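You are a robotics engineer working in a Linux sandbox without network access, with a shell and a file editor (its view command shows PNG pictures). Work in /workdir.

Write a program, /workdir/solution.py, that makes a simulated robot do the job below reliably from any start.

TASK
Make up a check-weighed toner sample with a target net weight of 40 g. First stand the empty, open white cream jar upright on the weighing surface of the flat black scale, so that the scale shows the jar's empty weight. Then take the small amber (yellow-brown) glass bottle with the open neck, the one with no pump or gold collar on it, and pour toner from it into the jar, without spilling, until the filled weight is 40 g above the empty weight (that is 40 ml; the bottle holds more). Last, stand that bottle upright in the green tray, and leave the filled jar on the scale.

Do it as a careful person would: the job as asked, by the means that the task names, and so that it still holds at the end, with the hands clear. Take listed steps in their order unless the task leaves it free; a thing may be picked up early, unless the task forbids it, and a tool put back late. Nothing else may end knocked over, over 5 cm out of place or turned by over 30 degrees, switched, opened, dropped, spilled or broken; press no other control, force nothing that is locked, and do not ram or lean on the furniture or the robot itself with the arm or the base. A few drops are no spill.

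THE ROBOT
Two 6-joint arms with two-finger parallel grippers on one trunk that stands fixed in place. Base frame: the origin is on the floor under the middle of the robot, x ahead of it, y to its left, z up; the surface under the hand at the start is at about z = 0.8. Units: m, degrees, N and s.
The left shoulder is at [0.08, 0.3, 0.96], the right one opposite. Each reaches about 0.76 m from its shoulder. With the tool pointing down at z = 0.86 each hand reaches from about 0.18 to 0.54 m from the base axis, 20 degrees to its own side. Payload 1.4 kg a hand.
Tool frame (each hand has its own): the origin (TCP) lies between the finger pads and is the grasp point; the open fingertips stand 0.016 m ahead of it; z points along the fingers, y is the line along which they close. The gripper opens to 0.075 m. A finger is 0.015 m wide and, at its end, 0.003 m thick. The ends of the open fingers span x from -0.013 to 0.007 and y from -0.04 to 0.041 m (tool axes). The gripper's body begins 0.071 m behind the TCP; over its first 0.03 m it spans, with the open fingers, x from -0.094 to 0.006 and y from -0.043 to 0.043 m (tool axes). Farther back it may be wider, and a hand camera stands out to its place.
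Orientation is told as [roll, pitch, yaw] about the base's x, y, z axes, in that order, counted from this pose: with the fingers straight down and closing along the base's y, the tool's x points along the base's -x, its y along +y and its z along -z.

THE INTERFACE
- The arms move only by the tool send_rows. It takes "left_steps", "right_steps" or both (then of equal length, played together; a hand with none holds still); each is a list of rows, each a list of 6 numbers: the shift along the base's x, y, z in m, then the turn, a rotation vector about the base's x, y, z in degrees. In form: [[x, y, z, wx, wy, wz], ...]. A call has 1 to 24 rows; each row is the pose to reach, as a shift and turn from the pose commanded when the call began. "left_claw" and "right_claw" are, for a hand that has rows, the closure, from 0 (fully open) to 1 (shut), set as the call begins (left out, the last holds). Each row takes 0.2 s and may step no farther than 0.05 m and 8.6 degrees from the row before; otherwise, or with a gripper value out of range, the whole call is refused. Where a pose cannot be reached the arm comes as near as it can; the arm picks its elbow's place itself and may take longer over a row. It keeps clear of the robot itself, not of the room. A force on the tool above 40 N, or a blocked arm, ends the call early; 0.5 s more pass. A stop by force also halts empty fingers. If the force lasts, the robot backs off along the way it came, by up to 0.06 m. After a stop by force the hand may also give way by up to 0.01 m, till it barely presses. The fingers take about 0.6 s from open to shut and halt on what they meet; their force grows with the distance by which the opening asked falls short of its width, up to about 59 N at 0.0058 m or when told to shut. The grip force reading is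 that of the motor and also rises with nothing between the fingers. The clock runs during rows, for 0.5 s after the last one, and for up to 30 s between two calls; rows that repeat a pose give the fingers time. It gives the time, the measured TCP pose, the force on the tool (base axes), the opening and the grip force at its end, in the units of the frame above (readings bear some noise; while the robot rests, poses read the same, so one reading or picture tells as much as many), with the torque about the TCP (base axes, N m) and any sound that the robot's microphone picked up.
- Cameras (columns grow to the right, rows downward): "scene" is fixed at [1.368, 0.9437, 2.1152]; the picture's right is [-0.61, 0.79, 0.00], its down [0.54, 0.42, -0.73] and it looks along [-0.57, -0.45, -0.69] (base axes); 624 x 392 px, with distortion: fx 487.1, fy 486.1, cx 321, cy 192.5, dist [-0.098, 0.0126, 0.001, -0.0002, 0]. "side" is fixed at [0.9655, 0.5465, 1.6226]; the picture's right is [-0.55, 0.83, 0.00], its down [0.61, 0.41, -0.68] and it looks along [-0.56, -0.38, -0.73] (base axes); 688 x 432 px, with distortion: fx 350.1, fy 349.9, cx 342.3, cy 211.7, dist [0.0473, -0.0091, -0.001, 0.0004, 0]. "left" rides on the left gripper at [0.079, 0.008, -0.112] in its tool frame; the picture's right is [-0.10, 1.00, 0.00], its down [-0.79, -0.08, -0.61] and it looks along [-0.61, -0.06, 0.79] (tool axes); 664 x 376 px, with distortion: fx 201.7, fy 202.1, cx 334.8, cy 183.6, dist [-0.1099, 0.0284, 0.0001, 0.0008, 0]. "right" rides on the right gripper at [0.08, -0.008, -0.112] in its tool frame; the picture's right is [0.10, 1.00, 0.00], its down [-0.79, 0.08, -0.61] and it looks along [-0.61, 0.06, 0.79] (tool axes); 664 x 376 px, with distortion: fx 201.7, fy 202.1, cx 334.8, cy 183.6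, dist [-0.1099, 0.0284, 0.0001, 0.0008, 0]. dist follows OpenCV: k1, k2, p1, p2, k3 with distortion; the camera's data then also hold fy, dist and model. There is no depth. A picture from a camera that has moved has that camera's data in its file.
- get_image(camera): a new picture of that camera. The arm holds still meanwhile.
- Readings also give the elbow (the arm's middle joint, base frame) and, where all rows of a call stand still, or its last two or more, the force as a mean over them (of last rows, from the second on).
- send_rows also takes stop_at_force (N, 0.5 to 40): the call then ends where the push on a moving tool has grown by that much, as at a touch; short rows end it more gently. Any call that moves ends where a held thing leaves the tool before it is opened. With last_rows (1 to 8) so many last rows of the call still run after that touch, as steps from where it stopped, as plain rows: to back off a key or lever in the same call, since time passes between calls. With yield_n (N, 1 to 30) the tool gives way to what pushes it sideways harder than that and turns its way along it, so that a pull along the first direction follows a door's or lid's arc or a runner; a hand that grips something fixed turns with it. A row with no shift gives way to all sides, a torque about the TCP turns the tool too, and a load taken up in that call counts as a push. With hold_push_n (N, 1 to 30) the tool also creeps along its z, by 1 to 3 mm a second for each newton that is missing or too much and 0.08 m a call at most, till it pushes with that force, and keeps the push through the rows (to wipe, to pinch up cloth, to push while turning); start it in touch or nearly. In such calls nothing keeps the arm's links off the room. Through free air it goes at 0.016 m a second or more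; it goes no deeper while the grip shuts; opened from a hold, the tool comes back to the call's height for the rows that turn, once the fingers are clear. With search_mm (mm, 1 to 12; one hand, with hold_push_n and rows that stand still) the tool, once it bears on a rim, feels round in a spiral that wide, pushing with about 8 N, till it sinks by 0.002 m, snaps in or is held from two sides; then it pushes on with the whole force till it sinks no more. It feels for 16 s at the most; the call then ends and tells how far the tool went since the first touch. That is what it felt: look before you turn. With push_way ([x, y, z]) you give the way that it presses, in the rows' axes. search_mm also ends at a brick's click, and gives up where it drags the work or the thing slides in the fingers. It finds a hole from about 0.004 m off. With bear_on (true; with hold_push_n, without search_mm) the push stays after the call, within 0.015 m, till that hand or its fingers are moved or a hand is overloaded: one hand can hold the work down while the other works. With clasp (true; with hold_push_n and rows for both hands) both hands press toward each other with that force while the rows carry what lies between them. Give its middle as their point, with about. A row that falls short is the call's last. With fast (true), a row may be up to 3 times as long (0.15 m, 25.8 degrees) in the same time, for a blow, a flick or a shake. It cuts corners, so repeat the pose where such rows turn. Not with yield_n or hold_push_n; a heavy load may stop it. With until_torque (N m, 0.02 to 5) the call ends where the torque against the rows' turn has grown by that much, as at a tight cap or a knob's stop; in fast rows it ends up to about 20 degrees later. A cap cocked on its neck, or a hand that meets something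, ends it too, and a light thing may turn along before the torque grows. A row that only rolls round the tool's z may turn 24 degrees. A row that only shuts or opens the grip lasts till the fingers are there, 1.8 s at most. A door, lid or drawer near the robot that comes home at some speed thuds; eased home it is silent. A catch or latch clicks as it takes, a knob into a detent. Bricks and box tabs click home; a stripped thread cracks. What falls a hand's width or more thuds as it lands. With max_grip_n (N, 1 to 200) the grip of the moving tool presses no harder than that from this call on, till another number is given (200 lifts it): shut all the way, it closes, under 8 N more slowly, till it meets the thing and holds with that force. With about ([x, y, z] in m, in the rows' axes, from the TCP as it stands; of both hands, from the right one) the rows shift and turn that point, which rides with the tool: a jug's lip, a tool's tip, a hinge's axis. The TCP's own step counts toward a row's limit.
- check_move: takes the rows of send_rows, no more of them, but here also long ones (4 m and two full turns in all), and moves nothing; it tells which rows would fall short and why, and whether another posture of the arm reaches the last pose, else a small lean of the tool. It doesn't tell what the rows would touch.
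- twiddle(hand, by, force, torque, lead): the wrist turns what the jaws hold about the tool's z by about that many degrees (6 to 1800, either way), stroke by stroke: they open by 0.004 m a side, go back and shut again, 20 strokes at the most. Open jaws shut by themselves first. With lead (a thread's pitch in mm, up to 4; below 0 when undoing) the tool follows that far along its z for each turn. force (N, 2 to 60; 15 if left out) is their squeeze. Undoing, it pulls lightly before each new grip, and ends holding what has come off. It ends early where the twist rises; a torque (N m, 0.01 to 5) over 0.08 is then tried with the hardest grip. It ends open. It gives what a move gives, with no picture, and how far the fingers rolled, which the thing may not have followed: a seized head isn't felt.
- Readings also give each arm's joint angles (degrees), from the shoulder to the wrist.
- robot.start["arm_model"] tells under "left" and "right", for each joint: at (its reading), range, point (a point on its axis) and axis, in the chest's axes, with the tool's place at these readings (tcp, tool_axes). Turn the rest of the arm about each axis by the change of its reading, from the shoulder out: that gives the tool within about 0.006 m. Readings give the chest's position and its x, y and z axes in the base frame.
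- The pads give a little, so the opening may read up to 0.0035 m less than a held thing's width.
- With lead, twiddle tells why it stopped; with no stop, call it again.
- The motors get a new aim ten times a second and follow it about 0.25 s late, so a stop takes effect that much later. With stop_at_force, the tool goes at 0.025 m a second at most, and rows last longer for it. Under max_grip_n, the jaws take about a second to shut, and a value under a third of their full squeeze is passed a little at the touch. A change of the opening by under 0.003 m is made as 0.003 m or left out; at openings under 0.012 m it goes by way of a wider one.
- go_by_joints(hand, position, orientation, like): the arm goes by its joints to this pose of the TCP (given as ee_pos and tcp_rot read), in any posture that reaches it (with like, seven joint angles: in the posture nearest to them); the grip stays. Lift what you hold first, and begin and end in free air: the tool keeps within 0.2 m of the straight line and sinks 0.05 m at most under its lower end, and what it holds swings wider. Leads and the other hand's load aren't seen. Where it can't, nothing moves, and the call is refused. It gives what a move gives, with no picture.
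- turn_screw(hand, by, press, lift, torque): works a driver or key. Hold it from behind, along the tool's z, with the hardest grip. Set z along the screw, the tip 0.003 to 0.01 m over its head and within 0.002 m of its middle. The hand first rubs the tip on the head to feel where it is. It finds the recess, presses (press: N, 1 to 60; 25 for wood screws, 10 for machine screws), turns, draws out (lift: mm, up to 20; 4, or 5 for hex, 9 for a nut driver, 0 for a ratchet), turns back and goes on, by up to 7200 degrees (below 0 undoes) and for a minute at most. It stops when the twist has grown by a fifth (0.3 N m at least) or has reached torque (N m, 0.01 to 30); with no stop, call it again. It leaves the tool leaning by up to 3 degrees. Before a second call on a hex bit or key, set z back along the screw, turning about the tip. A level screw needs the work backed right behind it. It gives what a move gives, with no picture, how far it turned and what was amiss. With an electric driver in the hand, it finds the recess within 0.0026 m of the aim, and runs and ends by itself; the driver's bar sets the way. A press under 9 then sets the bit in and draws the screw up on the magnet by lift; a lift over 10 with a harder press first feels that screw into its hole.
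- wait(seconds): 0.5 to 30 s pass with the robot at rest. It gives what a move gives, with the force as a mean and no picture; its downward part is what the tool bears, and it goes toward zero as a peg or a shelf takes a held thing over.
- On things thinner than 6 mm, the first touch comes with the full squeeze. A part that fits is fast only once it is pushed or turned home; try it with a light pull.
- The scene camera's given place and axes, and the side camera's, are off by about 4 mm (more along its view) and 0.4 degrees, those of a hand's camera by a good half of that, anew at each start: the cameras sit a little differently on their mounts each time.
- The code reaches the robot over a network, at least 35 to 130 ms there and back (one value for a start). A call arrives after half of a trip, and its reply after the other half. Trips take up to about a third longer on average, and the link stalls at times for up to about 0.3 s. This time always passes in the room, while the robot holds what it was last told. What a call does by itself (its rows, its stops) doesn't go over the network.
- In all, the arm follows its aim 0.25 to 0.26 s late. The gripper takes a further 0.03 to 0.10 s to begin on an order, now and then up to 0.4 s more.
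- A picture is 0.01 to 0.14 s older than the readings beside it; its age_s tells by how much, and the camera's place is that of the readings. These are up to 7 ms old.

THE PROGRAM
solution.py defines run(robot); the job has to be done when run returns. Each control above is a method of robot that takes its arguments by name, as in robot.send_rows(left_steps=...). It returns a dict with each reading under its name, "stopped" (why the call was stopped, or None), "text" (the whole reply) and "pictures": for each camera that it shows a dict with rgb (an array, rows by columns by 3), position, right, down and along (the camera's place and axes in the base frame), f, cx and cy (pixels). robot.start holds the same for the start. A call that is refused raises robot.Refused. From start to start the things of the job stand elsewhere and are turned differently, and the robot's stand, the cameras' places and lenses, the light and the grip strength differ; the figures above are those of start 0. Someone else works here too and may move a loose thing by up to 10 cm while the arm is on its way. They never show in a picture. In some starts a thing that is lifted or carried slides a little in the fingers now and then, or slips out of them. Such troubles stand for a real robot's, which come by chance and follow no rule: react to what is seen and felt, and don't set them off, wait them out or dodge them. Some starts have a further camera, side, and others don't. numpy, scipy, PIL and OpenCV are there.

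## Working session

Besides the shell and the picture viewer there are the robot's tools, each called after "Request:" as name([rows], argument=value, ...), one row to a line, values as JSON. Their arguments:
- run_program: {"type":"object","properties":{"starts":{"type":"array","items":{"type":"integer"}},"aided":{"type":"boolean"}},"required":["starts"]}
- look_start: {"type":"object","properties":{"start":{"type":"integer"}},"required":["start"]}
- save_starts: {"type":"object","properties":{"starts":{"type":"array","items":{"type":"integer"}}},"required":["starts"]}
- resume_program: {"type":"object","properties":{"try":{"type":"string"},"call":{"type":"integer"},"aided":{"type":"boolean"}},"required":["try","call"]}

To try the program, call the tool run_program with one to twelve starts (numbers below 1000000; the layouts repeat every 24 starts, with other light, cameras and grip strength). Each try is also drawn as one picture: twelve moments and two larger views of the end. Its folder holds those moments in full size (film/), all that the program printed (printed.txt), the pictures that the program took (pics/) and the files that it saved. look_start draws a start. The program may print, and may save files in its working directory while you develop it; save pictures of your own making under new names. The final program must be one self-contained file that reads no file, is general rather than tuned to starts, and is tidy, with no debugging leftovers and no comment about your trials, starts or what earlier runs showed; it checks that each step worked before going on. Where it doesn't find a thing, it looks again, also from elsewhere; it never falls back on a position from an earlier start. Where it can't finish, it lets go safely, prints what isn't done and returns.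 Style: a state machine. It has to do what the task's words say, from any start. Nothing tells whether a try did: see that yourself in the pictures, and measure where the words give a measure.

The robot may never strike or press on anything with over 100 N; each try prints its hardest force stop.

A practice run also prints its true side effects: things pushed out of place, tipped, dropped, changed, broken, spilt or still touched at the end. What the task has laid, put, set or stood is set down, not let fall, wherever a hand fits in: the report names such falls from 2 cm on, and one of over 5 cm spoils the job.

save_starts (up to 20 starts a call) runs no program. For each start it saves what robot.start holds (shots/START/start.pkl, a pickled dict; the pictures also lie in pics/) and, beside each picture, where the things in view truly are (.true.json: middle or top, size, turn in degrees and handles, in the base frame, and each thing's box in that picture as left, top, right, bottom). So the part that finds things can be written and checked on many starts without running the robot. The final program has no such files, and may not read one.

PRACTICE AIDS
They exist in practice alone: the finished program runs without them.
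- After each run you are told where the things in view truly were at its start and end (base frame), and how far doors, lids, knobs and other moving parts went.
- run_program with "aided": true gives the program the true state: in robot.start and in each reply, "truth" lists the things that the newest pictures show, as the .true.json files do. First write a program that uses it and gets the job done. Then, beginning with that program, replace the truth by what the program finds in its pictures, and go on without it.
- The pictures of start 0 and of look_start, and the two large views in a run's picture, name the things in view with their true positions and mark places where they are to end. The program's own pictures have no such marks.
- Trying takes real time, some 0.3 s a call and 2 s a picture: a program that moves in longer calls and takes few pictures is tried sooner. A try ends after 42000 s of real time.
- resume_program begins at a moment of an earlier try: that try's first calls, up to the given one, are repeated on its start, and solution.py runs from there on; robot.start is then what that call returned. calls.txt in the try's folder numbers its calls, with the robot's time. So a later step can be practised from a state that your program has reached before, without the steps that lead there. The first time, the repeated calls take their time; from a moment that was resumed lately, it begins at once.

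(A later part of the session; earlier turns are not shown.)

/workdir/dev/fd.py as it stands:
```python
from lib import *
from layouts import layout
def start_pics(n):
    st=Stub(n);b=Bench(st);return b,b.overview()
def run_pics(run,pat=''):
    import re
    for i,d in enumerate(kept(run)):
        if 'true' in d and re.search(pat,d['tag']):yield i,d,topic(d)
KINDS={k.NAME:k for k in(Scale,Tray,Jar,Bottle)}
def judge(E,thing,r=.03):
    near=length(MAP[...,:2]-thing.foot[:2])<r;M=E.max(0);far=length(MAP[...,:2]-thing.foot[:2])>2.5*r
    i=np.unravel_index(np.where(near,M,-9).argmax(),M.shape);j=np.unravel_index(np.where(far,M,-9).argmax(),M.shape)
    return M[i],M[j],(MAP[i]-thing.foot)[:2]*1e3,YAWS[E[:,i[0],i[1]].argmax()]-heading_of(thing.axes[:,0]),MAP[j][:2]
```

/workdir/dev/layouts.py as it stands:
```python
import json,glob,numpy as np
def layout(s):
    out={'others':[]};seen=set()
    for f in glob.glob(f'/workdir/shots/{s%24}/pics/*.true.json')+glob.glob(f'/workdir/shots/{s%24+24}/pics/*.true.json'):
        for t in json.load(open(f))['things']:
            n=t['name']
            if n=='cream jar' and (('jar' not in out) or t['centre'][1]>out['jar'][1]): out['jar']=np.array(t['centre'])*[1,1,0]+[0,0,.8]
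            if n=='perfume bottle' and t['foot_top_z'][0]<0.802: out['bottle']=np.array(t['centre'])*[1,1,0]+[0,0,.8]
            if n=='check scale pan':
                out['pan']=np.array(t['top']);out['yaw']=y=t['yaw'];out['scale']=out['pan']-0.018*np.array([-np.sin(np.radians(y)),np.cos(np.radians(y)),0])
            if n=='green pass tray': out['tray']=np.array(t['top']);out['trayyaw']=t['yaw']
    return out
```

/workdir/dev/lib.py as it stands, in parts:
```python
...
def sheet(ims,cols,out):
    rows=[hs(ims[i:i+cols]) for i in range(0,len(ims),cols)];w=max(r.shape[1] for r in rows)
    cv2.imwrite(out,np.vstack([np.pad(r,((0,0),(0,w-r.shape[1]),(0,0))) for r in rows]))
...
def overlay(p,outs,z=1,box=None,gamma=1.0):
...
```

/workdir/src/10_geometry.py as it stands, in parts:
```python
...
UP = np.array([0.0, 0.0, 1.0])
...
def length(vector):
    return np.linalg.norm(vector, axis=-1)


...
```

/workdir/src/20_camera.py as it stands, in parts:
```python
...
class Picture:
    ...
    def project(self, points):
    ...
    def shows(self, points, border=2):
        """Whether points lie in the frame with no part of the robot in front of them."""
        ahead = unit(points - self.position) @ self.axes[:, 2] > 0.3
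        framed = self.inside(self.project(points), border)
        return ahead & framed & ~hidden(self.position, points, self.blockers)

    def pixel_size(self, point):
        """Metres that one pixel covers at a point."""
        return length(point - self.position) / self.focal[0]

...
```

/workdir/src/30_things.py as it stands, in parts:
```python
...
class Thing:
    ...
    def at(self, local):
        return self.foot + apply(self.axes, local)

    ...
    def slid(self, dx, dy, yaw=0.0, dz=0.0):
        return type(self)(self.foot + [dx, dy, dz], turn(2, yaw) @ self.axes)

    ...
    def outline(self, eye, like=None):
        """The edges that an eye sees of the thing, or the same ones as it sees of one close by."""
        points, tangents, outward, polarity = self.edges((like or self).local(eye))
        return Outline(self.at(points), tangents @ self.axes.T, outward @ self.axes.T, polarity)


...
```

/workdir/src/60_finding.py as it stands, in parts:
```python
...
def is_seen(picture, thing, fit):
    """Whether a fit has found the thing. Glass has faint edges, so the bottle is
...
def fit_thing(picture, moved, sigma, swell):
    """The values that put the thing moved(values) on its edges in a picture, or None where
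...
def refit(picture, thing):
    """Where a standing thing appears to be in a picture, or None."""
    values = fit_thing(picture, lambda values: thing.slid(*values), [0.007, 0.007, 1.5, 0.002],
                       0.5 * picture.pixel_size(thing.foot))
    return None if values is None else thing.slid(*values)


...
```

```bash
cd /workdir && cat src/10_geometry.py src/20_camera.py src/30_things.py
```

```text
import collections
import contextlib
import functools
import itertools
import math

import cv2
import numpy as np
from scipy.spatial.distance import cdist
from scipy.spatial.transform import Rotation

HANDS = ("left", "right")
UP = np.array([0.0, 0.0, 1.0])

# ----------------------------------------------------------------------------
# Rotations and arm kinematics (m, degrees; everything takes stacked arrays)
# ----------------------------------------------------------------------------

FINGERS_DOWN = np.diag([-1.0, 1.0, -1.0])
JOINT_MIN = np.array([-148.0, -88.0, 2.0, -88.0, 2.0, -118.0])
JOINT_MAX = np.array([173.0, 118.0, 175.0, 88.0, 178.0, 118.0])
SHOULDER_OFFSET = 0.02
UPPER_ARM = 0.264
FOREARM = np.array([-0.06, 0.0, 0.245])
WRIST_LINK = 0.074
WRIST_TO_TCP = np.array([0.044, 0.0, 0.1663])
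ELBOW_PLAY = math.radians(8.0)


def turn(axis, degrees):
    """Rotation about the x (0), y (1) or z (2) axis."""
    angle = np.radians(np.asarray(degrees, float))
    i, j = (axis + 1) % 3, (axis + 2) % 3
    R = np.zeros(angle.shape + (3, 3))
    R[..., axis, axis] = 1.0
    R[..., i, i] = R[..., j, j] = np.cos(angle)
    R[..., j, i] = np.sin(angle)
    R[..., i, j] = -np.sin(angle)
    return R


def from_rotvec(vector):
    return Rotation.from_rotvec(vector, degrees=True).as_matrix()


def to_rotvec(R):
    return Rotation.from_matrix(R).as_rotvec(degrees=True)


def apply(R, vector):
    return (R @ np.asarray(vector, float)[..., None])[..., 0]


def length(vector):
    return np.linalg.norm(vector, axis=-1)


def unit(vector):
    return vector / (length(vector)[..., None] + 1e-12)


def heading_of(vector):
    return np.degrees(np.arctan2(vector[..., 1], vector[..., 0]))


def toward(heading):
    return turn(2, heading)[..., 0]


def wrap(degrees):
    return (degrees + 180.0) % 360.0 - 180.0


def at_height(point, z):
    point = np.array(point, float)
    point[..., 2] = z
    return point


def leaning(heading, lean):
    """Tool orientation whose fingers lean from straight down toward a heading."""
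    return turn(2, heading) @ turn(1, -np.asarray(lean, float)) @ FINGERS_DOWN


def combinations(*axes):
    """Every combination of the axes' values, as one flat array for each axis."""
    return [a.ravel() for a in np.meshgrid(*axes, indexing="ij")]


class Chain:
    """One arm's linkage. It differs from its readings by offsets of its joints and its base.
    A shift makes up for the joints' offsets in the home posture; near full stretch it fades."""

    def __init__(self, hand, error=np.zeros(9), home=np.zeros(6)):
        self.sign = -1.0 if hand == "left" else 1.0
        self.offsets = error[:6]
        self.base = np.array([0.06, -0.3 * self.sign, 0.96]) + error[6:9]
        self.shift = self.unshifted(home - self.offsets)[0][-1] - self.unshifted(home)[0][-1]

    def unshifted(self, joints):
        q = np.asarray(joints, float) + self.offsets
        R = turn(2, self.sign * q[..., 0])
        points = [self.base + R[..., 0] * SHOULDER_OFFSET]
        for i, link in ((1, UPPER_ARM * UP), (2, FOREARM), (3, WRIST_LINK * UP)):
            R = R @ turn(1, q[..., i])
            points.append(points[-1] + R @ link)
        R = R @ turn(0, self.sign * (q[..., 4] - 90.0)) @ turn(2, self.sign * q[..., 5])
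        return points + [points[-1] + R @ WRIST_TO_TCP], R

    def shift_at(self, points):
        shoulder, elbow, forearm = points[:3]
        outward = unit(forearm - shoulder)
        give = ELBOW_PLAY * length(np.cross(elbow - shoulder, outward))
        return np.minimum(give / (np.abs(outward @ self.shift) + 1e-9), 1.0)[..., None] * self.shift

    def links(self, joints):
        """Shoulder, elbow, forearm end, wrist and TCP, then the tool's orientation."""
        points, R = self.unshifted(joints)
        return np.array(points) + self.shift_at(points), R

    def pose(self, joints):
        points, R = self.links(joints)
        return points[-1], R

    def solve(self, position, R):
        """Joint readings for a tool pose, and their slack: degrees to the nearest
        joint limit or half the millimetres to full stretch; below 0 is out of reach."""
        joints, slack = self.solve_unshifted(position, R)
        for _ in range(3 if self.shift.any() else 0):
            joints, slack = self.solve_unshifted(position - self.shift_at(self.unshifted(joints)[0]), R)
        return joints, slack

    def solve_unshifted(self, position, R):
        wrist = position - R @ WRIST_TO_TCP - self.base
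        yaw = heading_of(wrist)
        local = turn(2, -yaw) @ R
        swing = np.degrees(np.arcsin(np.clip(-local[..., 1, 2], -1.0, 1.0)))
        roll = np.degrees(np.arctan2(local[..., 1, 0], local[..., 1, 1]))
        pitch = np.arctan2(local[..., 0, 2], local[..., 2, 2])
        pitch = np.where(pitch < -np.pi / 2, pitch + 2 * np.pi, pitch)
        out = length(wrist[..., :2]) - SHOULDER_OFFSET - WRIST_LINK * np.sin(pitch)
        up = wrist[..., 2] - WRIST_LINK * np.cos(pitch)
        span, forearm = np.hypot(out, up), length(FOREARM)
        cosine = (span ** 2 - UPPER_ARM ** 2 - forearm ** 2) / (2 * UPPER_ARM * forearm)
        bend = np.arccos(np.clip(cosine, -1.0, 1.0))
        shoulder = np.arctan2(out, up) - np.arctan2(
            forearm * np.sin(bend), UPPER_ARM + forearm * np.cos(bend))
        elbow = bend - np.arctan2(FOREARM[0], FOREARM[2])
        planar = np.degrees([shoulder, elbow, pitch - shoulder - elbow])
        q = np.stack([self.sign * yaw, *planar, 90.0 + self.sign * swing, self.sign * roll], -1)
        q = q - self.offsets
        slack = np.minimum(q - JOINT_MIN, JOINT_MAX - q).min(-1)
        return q, np.minimum(slack, 500.0 * (UPPER_ARM + forearm - span))


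# ----------------------------------------------------------------------------
# Cameras and outline fitting
# ----------------------------------------------------------------------------

class Picture:
    """A picture with its lens, and the image planes worked out from it."""

    def __init__(self, data):
        self.rgb = np.asarray(data["rgb"], np.float32)
        self.focal = np.array([data["f"], data.get("fy", data["f"])], float)
        self.centre = np.array([data["cx"], data["cy"]], float)
        self.dist = np.asarray(data.get("dist", np.zeros(5)), float)
        self.position = np.asarray(data["position"], float)
        axes = np.stack([data["right"], data["down"], data["along"]], 1)
        self.axes = Rotation.from_matrix(axes).as_matrix()
        self.blockers = np.zeros((0, 4))
        self._planes = {}

    def placed(self, position, axes):
        """The same picture, taken to be made from another camera pose."""
        other = object.__new__(Picture)
        other.__dict__.update(self.__dict__, position=position, axes=axes)
        return other

    def nudged(self, twist):
        return self.placed(self.position + twist[:3], from_rotvec(twist[3:]) @ self.axes)

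    def project(self, points):
        local = (points - self.position) @ self.axes
        depth = np.maximum(local[..., 2], 1e-3)
        x, y = np.clip(local[..., 0] / depth, -4, 4), np.clip(local[..., 1] / depth, -4, 4)
        k1, k2, p1, p2, k3 = self.dist
        r2 = x * x + y * y
        gain = 1 + r2 * (k1 + r2 * (k2 + r2 * k3))
        bent = np.stack([x * gain + 2 * p1 * x * y + p2 * (r2 + 2 * x * x),
                         y * gain + p1 * (r2 + 2 * y * y) + 2 * p2 * x * y], -1)
        return self.centre + self.focal * bent

    def inside(self, pixels, border=2):
        size = np.array(self.rgb.shape[1::-1])
        return ((pixels >= border) & (pixels <= size - 1 - border)).all(-1)

    def shows(self, points, border=2):
        """Whether points lie in the frame with no part of the robot in front of them."""
        ahead = unit(points - self.position) @ self.axes[:, 2] > 0.3
        framed = self.inside(self.project(points), border)
        return ahead & framed & ~hidden(self.position, points, self.blockers)

    def pixel_size(self, point):
        """Metres that one pixel covers at a point."""
        return length(point - self.position) / self.focal[0]

    def plane(self, name, blur=0.7):
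        """'light' is the root of the brightness; 'amber' and 'green' are colour shares
        with the picture's own colour cast taken out, and 'vivid' is any colour."""
        key = (name, round(blur, 1))
        if key not in self._planes:
            if "balanced" not in self._planes:
                self._planes["balanced"] = white_balanced(self.rgb)
            r, g, b = cv2.split(cv2.GaussianBlur(self._planes["balanced"], (0, 0), blur))
            total = (r + g + b) / 3 + 12.0
            if name == "light":
                plane = np.sqrt(total / 128.0)
            elif name == "amber":
                plane = (r - b) / total
            elif name == "green":
                plane = (g - np.maximum(r, b)) / total
            else:
                plane = (np.maximum(np.maximum(r, g), b) - np.minimum(np.minimum(r, g), b)) / total
            self._planes[key] = plane.astype(np.float32)
        return self._planes[key]

    def sample(self, name, pixels, blur=0.7):
        return sample(self.plane(name, blur), pixels)


def hidden(first, second, spheres):
    """Whether one of the spheres lies between a point and each of some other points."""
    offset, ray = spheres[:, :3] - first, second - first
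    ahead = unit(ray) @ offset.T
    hit = ((offset ** 2).sum(1) - ahead ** 2 < spheres[:, 3] ** 2) & (ahead > 0)
    return (hit & (ahead < length(ray)[..., None])).any(-1)


def white_balanced(rgb):
    """Takes out the colour cast, given that most of the room is grey."""
    pixels = rgb[::3, ::3].reshape(-1, 3)
    pixels = pixels[(pixels.min(1) > 35) & (pixels.max(1) < 240)]
    if len(pixels) < 100:
        return rgb
    shares = pixels / pixels.mean(1, keepdims=True)
    cast = np.median(shares, 0)
    for spread in (0.08, 0.05):
        near = length(shares - cast) < spread
        if near.any():
            cast = np.median(shares[near], 0)
    return (rgb / cast).astype(np.float32)


def sample(plane, pixels):
    flat = pixels.reshape(-1, 2).astype(np.float32)
    count = len(flat)
    flat = np.pad(flat, ((0, -count % 1024), (0, 0))).reshape(-1, 1024, 2)
    values = cv2.remap(plane, flat, None, cv2.INTER_LINEAR, borderMode=cv2.BORDER_REPLICATE)
    return values.ravel()[:count].reshape(pixels.shape[:-1])


class Outline:
    """Points on a thing's edges: the edge's tangent there, a direction that points
    out across it, and whether the outside is lighter (1), darker (-1) or either (0)."""

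    def __init__(self, points, tangents, outward, polarity):
        self.points, self.tangents, self.outward = points, tangents, outward
        self.polarity = np.asarray(polarity, float)

    def seen_in(self, picture):
        """The points' pixels and the edges' outward normals in the picture."""
        pixels = picture.project(self.points)
        along = picture.project(self.points + 1e-4 * self.tangents) - pixels
        out = picture.project(self.points + 1e-4 * self.outward) - pixels
        normals = unit(np.stack([along[..., 1], -along[..., 0]], -1))
        return pixels, normals * np.sign((normals * out).sum(-1))[..., None]

    def signed(self, step):
        return np.where(self.polarity == 0, np.abs(step), step * self.polarity)


def edge_steps(picture, name, pixels, normals, blur):
    """How much lighter a plane is just outside the edge points than just inside."""
    reach = 1.3 * blur * normals
    return picture.sample(name, pixels + reach, blur) - picture.sample(name, pixels - reach, blur)


class Fit:
    """Result of fit_outline: the values, how well the edges pin them down (inverse
    covariance), and the share of the visible outline that lies on an edge."""

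    def __init__(self, values, information, support, visible):
        self.values, self.information = values, information
        self.support, self.visible = support, visible


def fit_outline(model, sigma, planes=("light",), softness=1.0, contrast=0.06):
    """Fits values, expected at 0 within sigma, so that model(values), a picture and an
    outline, lies on the picture's edges: a random search first, then least squares."""
    sigma = np.asarray(sigma, float)
    count = len(sigma)
    mean = np.zeros(count)

    def linearised(at):
        picture, outline = model(at * sigma)
        pixels, normals = outline.seen_in(picture)
        moved = [model((at + 1e-3 * e) * sigma) for e in np.eye(count)]
        jacobian = np.stack([(p.project(o.points) - pixels) * 1e3 for p, o in moved], -1)
        return picture, outline, pixels, normals, jacobian, picture.shows(outline.points)

    def response(picture, outline, pixels, normals, blur):
        steps = [edge_steps(picture, name, pixels, normals, blur) for name in planes]
        return sum(outline.signed(step) for step in steps)

    random, spread = np.random.default_rng(0), np.eye(count)
    for blur in (4.0, 3.0, 3.0, 2.0, 2.0, 1.4, 1.4):
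        picture, outline, pixels, normals, jacobian, visible = linearised(mean)
        trials = random.multivariate_normal(np.zeros(count), spread, 1200)
        moved = pixels + np.einsum("nij,tj->tni", jacobian, trials)
        evidence = np.tanh(response(picture, outline, moved, normals, blur) / (2 * contrast))
        score = (evidence * (visible & picture.inside(moved))).sum(1)
        best = trials[np.argsort(score - 0.5 * ((mean + trials) ** 2).sum(1))[-60:]]
        mean, spread = mean + best.mean(0), 1.3 * np.cov(best.T)
    for reach in softness * np.array([5.0, 3.0, 2.0, 2.0]):
        picture, outline, pixels, normals, jacobian, visible = linearised(mean)
        offsets = np.arange(-reach, reach + 0.1, 0.5)
        probes = pixels + offsets[:, None, None] * normals
        profile = response(picture, outline, probes, normals, 0.7 * softness).T
        peak = profile.max(1)
        near = np.abs(offsets - offsets[profile.argmax(1), None]) < 1.6 * softness
        crest = np.clip(profile - 0.6 * peak[:, None], 0, None) * near
        found = crest @ offsets / (crest.sum(1) + 1e-9)
        trust = visible * np.clip(peak / contrast, 0, 1)
        rows, step = np.einsum("nij,ni->nj", jacobian, normals), np.zeros(count)
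        for _ in range(6):
            weight = trust / (1 + ((found - rows @ step) / (0.35 * reach)) ** 2)
            information = rows.T @ (rows * weight[:, None])
            step = np.linalg.solve(information + np.eye(count), rows.T @ (weight * found) - mean)
        mean = mean + step
    support = (weight > 0.4).sum() / max(visible.sum(), 1)
    return Fit(mean * sigma, information / np.outer(sigma, sigma), support, visible.mean())


# ----------------------------------------------------------------------------
# The shapes of the things of the job
# ----------------------------------------------------------------------------

TABLE = 0.8


def rounded_rectangle(width, depth, radius, spacing):
    """Points round a rectangle with rounded corners, and their outward normals."""
    points, normals = [], []
    for quarter, (across, along) in enumerate([(width, depth), (depth, width)] * 2):
        R = turn(2, 90 * quarter)
        count = round((along - 2 * radius) / spacing)
        for share in (np.arange(count) + 0.5) / count - 0.5:
            points.append(R @ [across / 2, (along - 2 * radius) * share, 0])
            normals.append(R[:, 0])
        for way in toward([15, 45, 75]) if radius > spacing / 2 else []:
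            points.append(R @ ([across / 2 - radius, along / 2 - radius, 0] + radius * way))
            normals.append(R @ way)
    return np.array(points), np.array(normals)


def ring_of_spheres(radius, z, size):
    """Spheres (x, y, z, radius) that fill out a round body's edge at one height."""
    return [(*((radius - size) * way + z * UP), size) for way in toward(np.arange(0, 360, 45))]


def block_distance(points, size, corner, top, wall=None):
    """Distance from an upright block with rounded corners, or from its wall alone."""
    flat = np.abs(points[..., :2]) - (np.asarray(size) / 2 - corner)
    side = length(np.maximum(flat, 0)) + np.minimum(flat.max(-1), 0) - corner
    if wall is not None:
        side = np.abs(side + wall / 2) - wall / 2
    return prism_distance(side, points[..., 2] - top)


def prism_distance(side, above):
    outside = np.hypot(np.maximum(side, 0), np.maximum(above, 0))
    return outside + np.minimum(np.maximum(side, above), 0)


class Thing:
    """Where a thing is, or a stack of places where it may be: its foot's middle and its axes."""

    PLANES = ("light",)

    def __init__(self, foot, axes=np.eye(3)):
        self.foot, self.axes = np.asarray(foot, float), axes

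    @property
    def pose(self):
        return self.foot, self.axes

    def at(self, local):
        return self.foot + apply(self.axes, local)

    def local(self, point):
        return (point - self.foot) @ self.axes

    def slid(self, dx, dy, yaw=0.0, dz=0.0):
        return type(self)(self.foot + [dx, dy, dz], turn(2, yaw) @ self.axes)

    def seen_from(self, position, R):
        """The thing in the frame of a tool at this pose."""
        return type(self)((self.foot - position) @ R, R.T @ self.axes)

    def carried_by(self, position, R):
        """The thing, given in the tool's frame, when the tool is at this pose."""
        return type(self)(position + R @ self.foot, R @ self.axes)

    def tool_for(self, foot, axes):
        """The tool's pose that brings the thing, given in the tool's frame, to a place."""
        R = axes @ self.axes.T
        return foot - R @ self.foot, R

    @property
    def tilt(self):
        return np.degrees(np.arccos(np.clip(self.axes[..., 2, 2], -1.0, 1.0)))

    def covers(self, points, margin=0.0):
        """Whether points lie over or under the thing, widened by a margin."""
        return block_distance(self.local(points), self.SIZE, self.RADIUS, 1.0) < margin

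    def outline(self, eye, like=None):
        """The edges that an eye sees of the thing, or the same ones as it sees of one close by."""
        points, tangents, outward, polarity = self.edges((like or self).local(eye))
        return Outline(self.at(points), tangents @ self.axes.T, outward @ self.axes.T, polarity)


class Stand(Thing):
    """The robot's own plate, mast and shoulders."""

    def distance(self, points):
        shoulders = np.abs(points - [0.06, 0.0, 0.0]) - [0.0, 0.3, 0.0]
        return np.minimum.reduce([
            block_distance(points - [0.04, 0.0, 0.0], [0.25, 0.87], 0.0, 0.865),
            block_distance(points - [-0.05, 0.0, 0.0], 0.08, 0.04, 2.0),
            block_distance(shoulders, 0.13, 0.065, 1.01)])


class Display(Thing):
    SIZE = np.array([0.061, 0.025])
    FRAME = rounded_rectangle(*SIZE, 0.001, 0.004)
    TEXT = rounded_rectangle(0.044, 0.016, 0.001, 0.008)[0]

    def edges(self, eye):
        points, outward = self.FRAME
        return points, np.cross(UP, outward), outward, -np.ones(len(points))


class Scale(Thing):
    """Its x runs along the display's text, its y from the display to the pan."""

    NAME = "scale"
    SIZE, RADIUS, HEIGHT, FLOOR = np.array([0.17, 0.22]), 0.02, 0.018, 0.018
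    PAN, PAN_SIZE = np.array([0.0, 0.018, HEIGHT]), np.array([0.146, 0.14])
    DISPLAY = np.array([0.0, -0.086, 0.0184])
    RIM = rounded_rectangle(0.1685, 0.2187, RADIUS, 0.008)

    @property
    def display(self):
        return Display(self.at(self.DISPLAY), self.axes)

    def edges(self, eye):
        rim, out = self.RIM
        far = ((eye - rim) * out).sum(1) < 0
        points = np.r_[rim[far] + 0.0166 * UP, Display.FRAME[0] + self.DISPLAY]
        outward = np.r_[out[far], Display.FRAME[1]]
        polarity = np.where(np.arange(len(points)) < far.sum(), 1, -1)
        return points, np.cross(UP, outward), outward, polarity

    def distance(self, points):
        return block_distance(self.local(points), self.SIZE, self.RADIUS, self.HEIGHT + 0.003)

    def spots(self):
        """The pan's middle, or a little nearer to the robot where that is far away, and its cost."""
        middle = self.at(self.PAN)
        nearer = -np.clip(length(middle[:2]) - 0.52, 0.0, 0.035) * toward(heading_of(middle))
        return self.at([self.PAN + np.clip(nearer @ self.axes, -0.025, 0.025)]), np.zeros(1)

    def carries(self, jar):
        off = np.abs(self.local(jar.foot) - self.PAN)
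        return off[2] < 0.005 and (off[:2] < self.PAN_SIZE / 2 - 0.025).all()


class Tray(Thing):
    NAME, PLANES = "tray", ("green",)
    SIZE, RADIUS, HEIGHT, FLOOR = np.array([0.24, 0.18]), 0.016, 0.035, 0.004
    RIM = rounded_rectangle(*SIZE, RADIUS, 0.012)
    BOTTOM = rounded_rectangle(*(SIZE - 0.012), RADIUS, 0.012)

    def edges(self, eye):
        (rim, rim_out), (bottom, bottom_out) = self.RIM, self.BOTTOM
        far = ((eye - rim) * rim_out).sum(1) < 0.15 * eye[2]
        near = ((eye - bottom) * bottom_out).sum(1) > 0.25 * eye[2]
        points = np.r_[rim[far] + (self.HEIGHT - 0.001) * UP, bottom[near] + 0.001 * UP]
        outward = np.r_[rim_out[far], bottom_out[near]]
        return points, np.cross(UP, outward), outward, -np.ones(len(points))

    def distance(self, points):
        return block_distance(self.local(points), self.SIZE, self.RADIUS, self.HEIGHT, wall=0.008)

    def spots(self):
        """Places on the floor, well inside the wall, and their costs."""
        u, v = combinations(np.linspace(-1, 1, 11), np.linspace(-1, 1, 7))
        spots = np.stack([0.075 * u, 0.045 * v, np.full(len(u), self.FLOOR)], 1)
        return self.at(spots), 0.3 * np.maximum(u ** 4, v ** 4) + 0.02 * (u ** 2 + v ** 2)

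    def carries(self, bottle):
        return self.covers(bottle.foot, -0.02)


class Vessel(Thing):
    """A round thing. SIDES are stretches of its wall (radius and height of both ends, number
    of points); ARCS are half circles (radius, height, 1 on the eye's side or -1 beyond,
    polarity, number of points); those with a polarity lie inside the silhouette and show from above."""

    def edges(self, eye):
        facing, reach = heading_of(eye), max(length(eye[:2]), 1e-3)
        parts = []
        for r0, z0, r1, z1, count in self.SIDES:
            share = ((np.arange(count) + 0.5) / count)[:, None]
            grazing = (r0 + (r1 - r0) / (z1 - z0) * (eye[2] - z0)) / reach
            for side in (-1, 1) if abs(grazing) < 0.8 else ():
                way = toward(np.full(count, facing + side * math.degrees(math.acos(grazing))))
                along = (r1 - r0) * way + (z1 - z0) * UP
                parts.append((r0 * way + z0 * UP + share * along, unit(along), way, np.zeros(count)))
        for radius, z, side, polarity, count in self.ARCS:
            if polarity and eye[2] < z + 0.12 * reach:
                continue
            flip = 1.0 if eye[2] > z else -1.0
            way = side * flip * toward(facing + np.linspace(-60, 60, count))
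            outward = way + (UP if z > self.HEIGHT / 2 else -UP) * (polarity == 0)
            parts.append((radius * way + z * UP, np.cross(UP, way), outward, np.full(count, polarity)))
        return [np.concatenate(column) for column in zip(*parts)]

    def distance(self, points):
        points = self.local(points)
        off_axis = length(points[..., :2])
        return np.min([prism_distance(off_axis - r, points[..., 2] - z) for r, z in self.STEPS], 0)


class Jar(Vessel):
    NAME = "jar"
    SIZE, RADIUS, HEIGHT = 0.068, 0.034, 0.056
    GRIP_HEIGHT, GRIP_FORCE = 0.032, 25
    STEPS = [(RADIUS, 0.041), (0.03, HEIGHT)]
    SIDES = [(RADIUS, 0.004, RADIUS, 0.038, 6), (0.03, 0.047, 0.03, HEIGHT, 2)]
    ARCS = [(0.033, 0.002, 1, 0, 7), (0.0335, 0.039, 1, -1, 7), (0.0265, HEIGHT, 1, 1, 9),
            (0.03, HEIGHT, -1, 0, 9)]
    SPHERES = np.array(ring_of_spheres(0.035, 0.01, 0.012) + ring_of_spheres(0.034, 0.04, 0.016))


class Bottle(Vessel):
    NAME, PLANES = "bottle", ("light", "amber")
    SIZE, RADIUS, HEIGHT, MOUTH = 0.044, 0.022, 0.088, 0.008
    GRIP_HEIGHT, GRIP_FORCE = 0.045, 40
    STEPS = [(RADIUS, 0.061), (0.016, 0.068), (0.01, HEIGHT)]
    SIDES = [(RADIUS, 0.004, RADIUS, 0.058, 8), (RADIUS, 0.059, 0.0095, 0.073, 4),
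             (0.0093, 0.074, 0.0093, HEIGHT, 4), (0.0197, 0.006, 0.0197, 0.056, 6)]
    ARCS = [(0.0215, 0.0003, 1, 0, 7), (0.0197, 0.0045, 1, 0, 7), (0.0093, HEIGHT, -1, 0, 5)]
    SPHERES = np.array(ring_of_spheres(0.023, 0.005, 0.006) + ring_of_spheres(RADIUS, 0.055, 0.008)
                       + [(0, 0, z, 0.022) for z in (0.022, 0.035, 0.048)] + [(0, 0, 0.08, 0.012)])
```

```bash
cd /workdir && ls runs; du -sh runs; cat dev/fin.py dev/pp.py dev/pv.py dev/lib.py; for r in runs/015*; do echo $r; grep -E 'POUR|plan pour|TOUCH' $r/log.txt | cut -c1-150; tail -1 $r/log.txt; done
```

```text
003_start0
004_start0
005_start10
005_start4
006_start13
007_start13
008_start14
009_start11
009_start2
010_start11
011_start1
011_start21
011_start6
011_start8
012_start21
013_start6
014_start24
014_start27
014_start29
014_start30
014_start33
014_start40
015_start24
015_start25
015_start32
015_start40
1.5G	runs
from fd import *
ims=[]
for run in sys.argv[1:]:
    K=[d for d in kept(run) if 'weigh' in d['tag'] and d['hand'] in HANDS]
    if not K:continue
    d=K[-1];p=topic(d);s=Scale(*d['believed']['scale'])
    im=rect(p,s.at(.018*UP),s.axes[:,0],-s.axes[:,1],(-.11,.11),(-.11,.12),.00055,.7);cv2.putText(im,run,(2,12),0,.45,(0,255,255));ims.append(im)
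sheet(ims,4,'../view/a.png')
# pp.py RUN:i,j,.. crops round the jar's mouth
from fd import *
ims=[]
for a in sys.argv[1:]:
    run,ids=a.split(':');K=kept(run)
    for i in eval('['+ids+']'):
        d=K[i];p=topic(d);c=d['believed']['jar'][0]+.06*UP;s=int(.15/p.pixel_size(c))
        im=overlay(p,[],400/s,(p.project(c),s,s),.75)[:399,:399][::-1,::-1].copy();cv2.putText(im,f'{run} {i} {d["hand"]}',(2,12),0,.45,(0,255,255));ims.append(im)
sheet(ims,4,'../view/a.png')
# pv.py RUN:IDX[,IDX] ... : pictures with believed (red) and true (green) outlines
from fd import *
ims=[]
for a in sys.argv[1:]:
    run,ids=a.split(':');K=kept(run)
    for i in map(int,ids.split(',')):
        d=K[i];p=topic(d)
        outs=[np.vstack([KINDS[n](*v).outline(p.position).points for n,v in d.get(k,{}).items()]+[np.zeros((0,3))]) for k in('believed','true')]
        if os.environ.get('PLAIN'):outs=[]
        im=overlay(p,[o[p.shows(o)] for o in outs if len(o)],float(os.environ.get('Z',1.2)));cv2.putText(im,f'{run} {i} {d["hand"]} {d["tag"]}',(2,12),0,.45,(0,255,255));ims.append(im)
sheet(ims,int(os.environ.get('C',2)),'../view/a.png')
import glob,pickle,sys,json,os
import numpy as np
np.set_printoptions(precision=4,suppress=True,linewidth=200)
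_src=''.join(open(f).read() for f in sorted(glob.glob('/workdir/src/*.py')))
exec(compile(_src,'solution_src','exec'),globals())
def from_rpy(r): return Rotation.from_euler('xyz',r,degrees=True).as_matrix()@FINGERS_DOWN
def hs(ims):
    h=max(i.shape[0] for i in ims);return np.hstack([np.pad(i,((0,h-i.shape[0]),(0,0),(0,0))) for i in ims])
def sheet(ims,cols,out):
    rows=[hs(ims[i:i+cols]) for i in range(0,len(ims),cols)];w=max(r.shape[1] for r in rows)
    cv2.imwrite(out,np.vstack([np.pad(r,((0,0),(0,w-r.shape[1]),(0,0))) for r in rows]))
def rect(pic,o,u,v,ur,vr,res,gamma=1.0,st=None):
    U,V=np.meshgrid(np.arange(*ur,res),np.arange(*vr,res))
    px=pic.project(o+U[...,None]*u+V[...,None]*v).astype(np.float32)
    im=cv2.remap(pic.rgb,px,None,cv2.INTER_CUBIC)[:,:,::-1]
    im=(np.clip(im/255.,0,1)**gamma*255).astype(np.uint8).copy()
    if st:
        for a in np.arange(np.ceil(ur[0]/st)*st,ur[1],st):
            x=int(round((a-ur[0])/res));im[::4,min(x,im.shape[1]-1)]=(0,0,255);cv2.putText(im,str(int(round(a*1000))),(x+1,12),0,0.35,(0,0,255))
        for a in np.arange(np.ceil(vr[0]/st)*st,vr[1],st):
            x=int(round((a-vr[0])/res));im[min(x,im.shape[0]-1),::4]=(0,0,255);cv2.putText(im,str(int(round(a*1000))),(0,x-1),0,0.35,(0,0,255))
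    return im
def kept(run):
    out=[]
    for fn in sorted(glob.glob(f'/workdir/runs/{run}/kept*.pkl'),key=lambda s:(len(s),s)):
        with open(fn,'rb') as f:
            while True:
                try:d=pickle.load(f)
                except EOFError:break
                out.append(d)
    return out
def topic(d):
    p=Picture(d|{'rgb':cv2.imdecode(d['img'],1)});p.blockers=d['blockers'];return p
VERBOSE=False
def log(*a):
    if VERBOSE:print(*a)
class Stub:
    def __init__(s,n=0): s.start=pickle.load(open(f'/workdir/shots/{n}/start.pkl','rb'))
    def get_image(s,camera): return s.start
def things_of(s):
    from layouts import layout
    L=layout(s)
    return Scale(at_height(L['scale'],.8),turn(2,L['yaw'])),Jar(L['jar']),Bottle(L['bottle']),Tray(at_height(L['tray'],.8),turn(2,L['trayyaw']))
def overlay(p,outs,z=1,box=None,gamma=1.0):
    im=(255*(p.rgb[:,:,::-1]/255)**gamma).astype(np.uint8);o=np.zeros(2)
    if box is not None:
        c,w,h=box;im=cv2.getRectSubPix(im,(w,h),tuple(float(round(x)) for x in c));o=np.round(c)-[(w-1)/2,(h-1)/2]
    im=cv2.resize(im,None,fx=z,fy=z,interpolation=cv2.INTER_CUBIC)
    for pts,col in zip(outs,[(0,0,255),(0,255,0),(255,0,0)]):
        for q,v in zip(p.project(pts),p.shows(pts)):
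            cv2.circle(im,tuple(int(round(x)) for x in np.clip((q-o+.5)*z-.5,-99,9999)),1,col if v else (0,255,255),-1)
    return im
runs/015_start24
  plan pour [84.  0.  0.  0.] left 0.28 (14, 4, 103) [ 19.  31.  80.  69.  85. 104.]
  POUR 58.0 57.7 0.0 292.1
  POUR 67.0 65.8 0.0 296.6
  POUR 76.0 74.3 2.0 302.4
  POUR 85.0 83.1 20.0 311.2
  POUR 92.5 90.6 34.7 320.0
  POUR 94.5 93.0 35.0 325.2
  POUR 96.4 94.6 38.0 330.5
  POUR 97.1 95.5 39.0 335.6
  POUR 97.7 96.0 40.0 340.6
END real 1332 cpu 44 pics 127
runs/015_start25
  plan pour [ 64.      0.    -20.      0.007] left 0.62 (17, 8, 99) [37. 45. 55. 63. 94. 85.]
  POUR 58.0 57.1 0.0 331.4
  POUR 67.0 65.6 0.0 336.0
  POUR 76.0 74.3 0.0 340.5
  POUR 85.0 83.5 16.0 347.8
  POUR 94.0 92.3 33.0 356.6
  POUR 96.6 95.2 33.0 362.0
  POUR 99.2 97.5 35.7 368.6
  POUR 100.9 99.1 37.0 373.7
  POUR 102.0 100.4 39.0 378.8
  POUR 102.6 100.9 40.0 383.9
END real 1401 cpu 45 pics 128
runs/015_start32
  plan pour [308.   0.   0.   0.] right 0.28 (14, 4, 40) [36. 36. 72. 71. 88. 89.]
  POUR 58.0 58.1 0.0 248.7
  POUR 67.0 66.8 0.0 253.1
  POUR 76.0 75.7 9.0 258.9
  POUR 85.0 84.3 28.0 270.2
  POUR 89.5 88.9 32.7 275.7
  POUR 92.2 91.9 34.0 281.0
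  POUR 94.5 94.0 39.0 286.2
  POUR 95.1 94.7 41.0 291.3
END real 1241 cpu 33 pics 107
runs/015_start40
  plan pour [ 76.      0.    -30.      0.007] left 0.88 (10, 6, 149) [28. 53. 45. 56. 98. 85.]
  POUR 58.0 58.0 0.0 259.6
  POUR 67.0 66.5 0.0 264.3
  POUR 76.0 75.5 9.0 270.7
  POUR 85.0 84.8 27.0 278.6
  POUR 89.9 89.6 32.7 286.0
  POUR 92.6 92.5 37.0 291.8
  POUR 93.8 93.5 39.0 297.3
  POUR 94.4 94.1 40.0 302.9
END real 1223 cpu 34 pics 111
```

```bash
cd /workdir/dev && python fin.py 015_start24 015_start25 015_start32 015_start40; df -h /workdir | tail -1; cat fd.py fake.py
```

```text
/dev/vda        252G  3.3G   78G   5% /
from lib import *
from layouts import layout
def start_pics(n):
    st=Stub(n);b=Bench(st);return b,b.overview()
def run_pics(run,pat=''):
    import re
    for i,d in enumerate(kept(run)):
        if 'true' in d and re.search(pat,d['tag']):yield i,d,topic(d)
KINDS={k.NAME:k for k in(Scale,Tray,Jar,Bottle)}
def judge(E,thing,r=.03):
    near=length(MAP[...,:2]-thing.foot[:2])<r;M=E.max(0);far=length(MAP[...,:2]-thing.foot[:2])>2.5*r
    i=np.unravel_index(np.where(near,M,-9).argmax(),M.shape);j=np.unravel_index(np.where(far,M,-9).argmax(),M.shape)
    return M[i],M[j],(MAP[i]-thing.foot)[:2]*1e3,YAWS[E[:,i[0],i[1]].argmax()]-heading_of(thing.axes[:,0]),MAP[j][:2]
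# crude offline robot: perfect arms, still pictures; catches coding errors
import sys,os,pickle,json,glob,numpy as np
os.makedirs('/tmp/fk'+sys.argv[1],exist_ok=True);sys.path.insert(0,'/workdir/dev');os.chdir('/tmp/fk'+sys.argv[1])
exec(open('/workdir/solution.py').read())
from layouts import layout
n=int(sys.argv[1]);L=layout(n)
TRUTH.update({Scale:Scale(at_height(L['scale'],.8),turn(2,L['yaw'])),Jar:Jar(L['jar']),Bottle:Bottle(L['bottle']),Tray:Tray(at_height(L['tray'],.8),turn(2,L['trayyaw']))})
keep=lambda *a,**k:None
class Fake:
    class Refused(Exception):pass
    def __init__(s):
        s.start=pickle.load(open(f'/workdir/shots/{n}/start.pkl','rb'));s.r=dict(s.start);s.aim={};s.held={};s.tilt=0
        for h in HANDS:s.aim[h]=np.array(s.r[h+'_ee_pos']),Rotation.from_euler('xyz',s.r[h+'_tcp_rot'],degrees=True).as_matrix()@FINGERS_DOWN
    def get_image(s,camera):return s.start
    def check_move(s,**k):return {}
    def wait(s,seconds):s.r['t']+=seconds;return dict(s.r)
    def send_rows(s,**k):
        for h in HANDS:
            if h+'_steps' in k:
                rows=np.array(k[h+'_steps']);assert len(rows)<=24;Rs=from_rotvec(np.r_[np.zeros((1,3)),rows[:,3:]])
                assert length(np.diff(np.r_[np.zeros((1,3)),rows[:,:3]],axis=0)).max()<.05 and length(to_rotvec(Rs[1:]@Rs[:-1].swapaxes(1,2))).max()<8.6
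                p,R=s.aim[h]=s.aim[h][0]+rows[-1,:3],Rs[-1]@s.aim[h][1];c=k.get(h+'_claw')
                if c==1:
                    kind=min((Jar,Bottle),key=lambda k:length(TRUTH[k].foot-p));s.held[h]=TRUTH[kind].seen_from(p,R);s.r[h+'_finger_gap']=2*kind.RADIUS-.002
                if c==0:s.held.pop(h,None);s.r[h+'_finger_gap']=.075
                if h in s.held:
                    t=s.held[h].carried_by(p,R);floor=.818 if TRUTH[Scale].distance(at_height(t.foot,.81))<0 else .802
                    p=p+UP*max(0,floor-t.foot[2]);TRUTH[type(t)]=s.held[h].carried_by(p,R);s.tilt=max(s.tilt,t.tilt)
                s.r[h+'_ee_pos']=p;s.r[h+'_tcp_rot']=Rotation.from_matrix(R@FINGERS_DOWN).as_euler('xyz',degrees=True);s.r['t']=round(s.r['t']+.6+.2*len(rows),1)
        return dict(s.r)
robot=Fake()
def sight(s,p,sc):
    s.sightings.append((s.joints,sc,Thing(*s.camera_pose(s.joints,np.zeros(18))).seen_from(*TRUTH[Scale].pose),np.diag(VIEW_SPREAD**-2)));s.refine_error()
Arm.sight=sight
recognise=lambda p,g,_:TRUTH[type(g)]
refit_grip=lambda p,g,pose:g
Bench.confirm=lambda s,k:None
Bench.map_clutter=lambda s:setattr(s,'clutter',clutter_map(s.overview().values(),s.things.values()))
refit=lambda p,t,*a:type(t)(TRUTH[type(t)].foot,t.axes)
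read_display=lambda p,s:40+int(max(0,robot.tilt-73)*1.8)
import time;t=time.time();run(robot);print(n,'sim',robot.r['t'],'cpu',round(time.time()-t))
```

View /workdir/view/a.png

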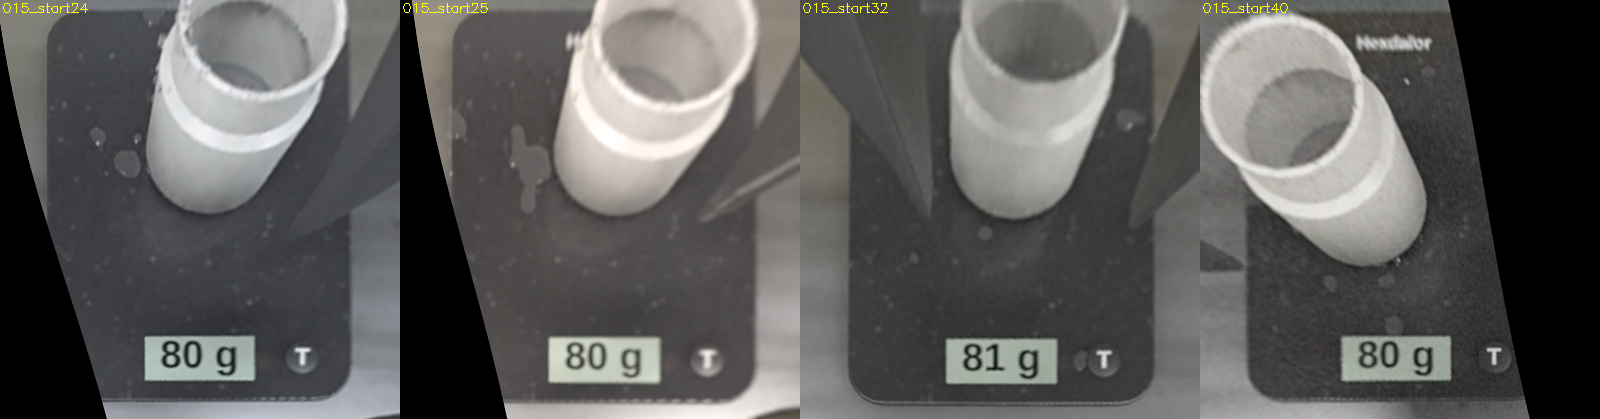

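```bash
cd /workdir/dev && cat f10.py; time python f10.py bottle 015_start24 015_start25 015_start32 015_start40 014_start27 014_start29 014_start30 014_start33 2>&1 | tail -40
```

```text
import lib
from fd import *
np.set_printoptions(precision=2)
kind=KINDS[sys.argv[1]];D=[]
for run in sys.argv[2:] or sorted(os.listdir('../runs')):
    for i,d,p in run_pics(run,'track|find'):
        if kind.NAME not in d['true'] or run=='011_start21' and i>45:continue
        th=kind(*d['true'][kind.NAME]);c=th.foot+th.HEIGHT/2*UP
        if not any('centre' in t and length(t['centre']-c)<.002 for t in d['truth']):continue
        if not p.shows(c[None],40)[0] or not .09<length(c-p.position)<.3 or any(h[1]==kind.NAME for h in d.get('held',[])):continue
        D.append((run,i,p,th))
R=[];neg=[]
for run,i,p,th in D:
    for sh in((.002,-.002),(.05,.06),(0,-.075),(-.08,0),(.08,0)):
        is_seen.tint=0;t=th.slid(*sh);ok=refit(p,t);f=fit_thing.fit;t=t.slid(*f.values[:4])
        if f.visible<.35:continue
        (R if abs(sh[0])==.002 else neg).append((f.support,is_seen.tint,length(t.foot-th.foot)*1e3,int(run.split('start')[1])+i/1000,ok is not None))
R=np.array(R);neg=np.array(neg);print(len(R),'err',np.percentile(R[:,2],[50,90,100]),'missed',R[R[:,4]==0,3].tolist(),'false',neg[:,4].sum(),len(neg))
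for k in range(1+(kind is Bottle)):print(' pos',np.sort(R[:,k])[:8],R[np.argsort(R[:,k])[:8],3].tolist(),'median',np.median(R[:,k]).round(2),'\n neg',np.sort(neg[:,k])[-8:],np.percentile(neg[:,k],[50,90]))
62 err [ 3.2   7.64 13.92] missed [25.047, 25.054] false 14.0 246
 pos [0.33 0.41 0.44 0.44 0.46 0.46 0.48 0.48] [25.054, 32.101, 24.053, 29.022, 27.053, 25.025, 29.047, 27.05] median 0.56 
 neg [0.45 0.46 0.48 0.48 0.48 0.52 0.52 0.54] [0.24 0.38]
 pos [0.39 0.5  0.65 0.66 0.66 0.7  0.72 0.75] [25.047, 25.054, 27.05, 27.048, 27.049, 32.101, 27.053, 33.023] median 0.86 
 neg [0.58 0.58 0.59 0.59 0.6  0.6  0.63 0.63] [0.04 0.49]
real	0m23.694s
user	0m22.798s
sys	0m0.842s
```

```bash
cd /workdir/dev && cat > f13.py <<'E'
import lib
from fd import *
np.set_printoptions(precision=2)
kind=Bottle;D=[]
for run in sorted(os.listdir('../runs')):
    if run<'014':continue
    for i,d,p in run_pics(run,'track|find'):
        if kind.NAME not in d['true']:continue
        th=kind(*d['true'][kind.NAME]);c=th.foot+th.HEIGHT/2*UP
        if not any('centre' in t and length(t['centre']-c)<.002 for t in d['truth']):continue
        if not p.shows(c[None],40)[0] or not .09<length(c-p.position)<.3 or any(h[1]==kind.NAME for h in d.get('held',[])):continue
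        D.append((run,i,p,th))
ims=[]
for run,i,p,th in D:
    for sh in((.002,-.002),(.05,.06),(0,-.075),(-.08,0),(.08,0)):
        is_seen.tint=0;t=th.slid(*sh);ok=refit(p,t);f=fit_thing.fit;t=t.slid(*f.values[:4])
        if f.visible<.35:continue
        pos=abs(sh[0])==.002
        if pos!=(ok is not None):
            c=t.at(.044*UP);s=int(.14/p.pixel_size(c))
            im=overlay(p,[t.outline(p.position).points],260/s,(p.project(c),s,s),.8)[:259,:259].copy();cv2.putText(im,f'{run[9:]}.{i} {pos} {f.support:.2f} {is_seen.tint:.2f} {length(t.foot-th.foot)*1e3:.0f}',(2,12),0,.45,(0,255,255));ims.append(im)
sheet(ims[:18],6,'../view/a.png')
E
python f13.py
```

```text
(no output)
```

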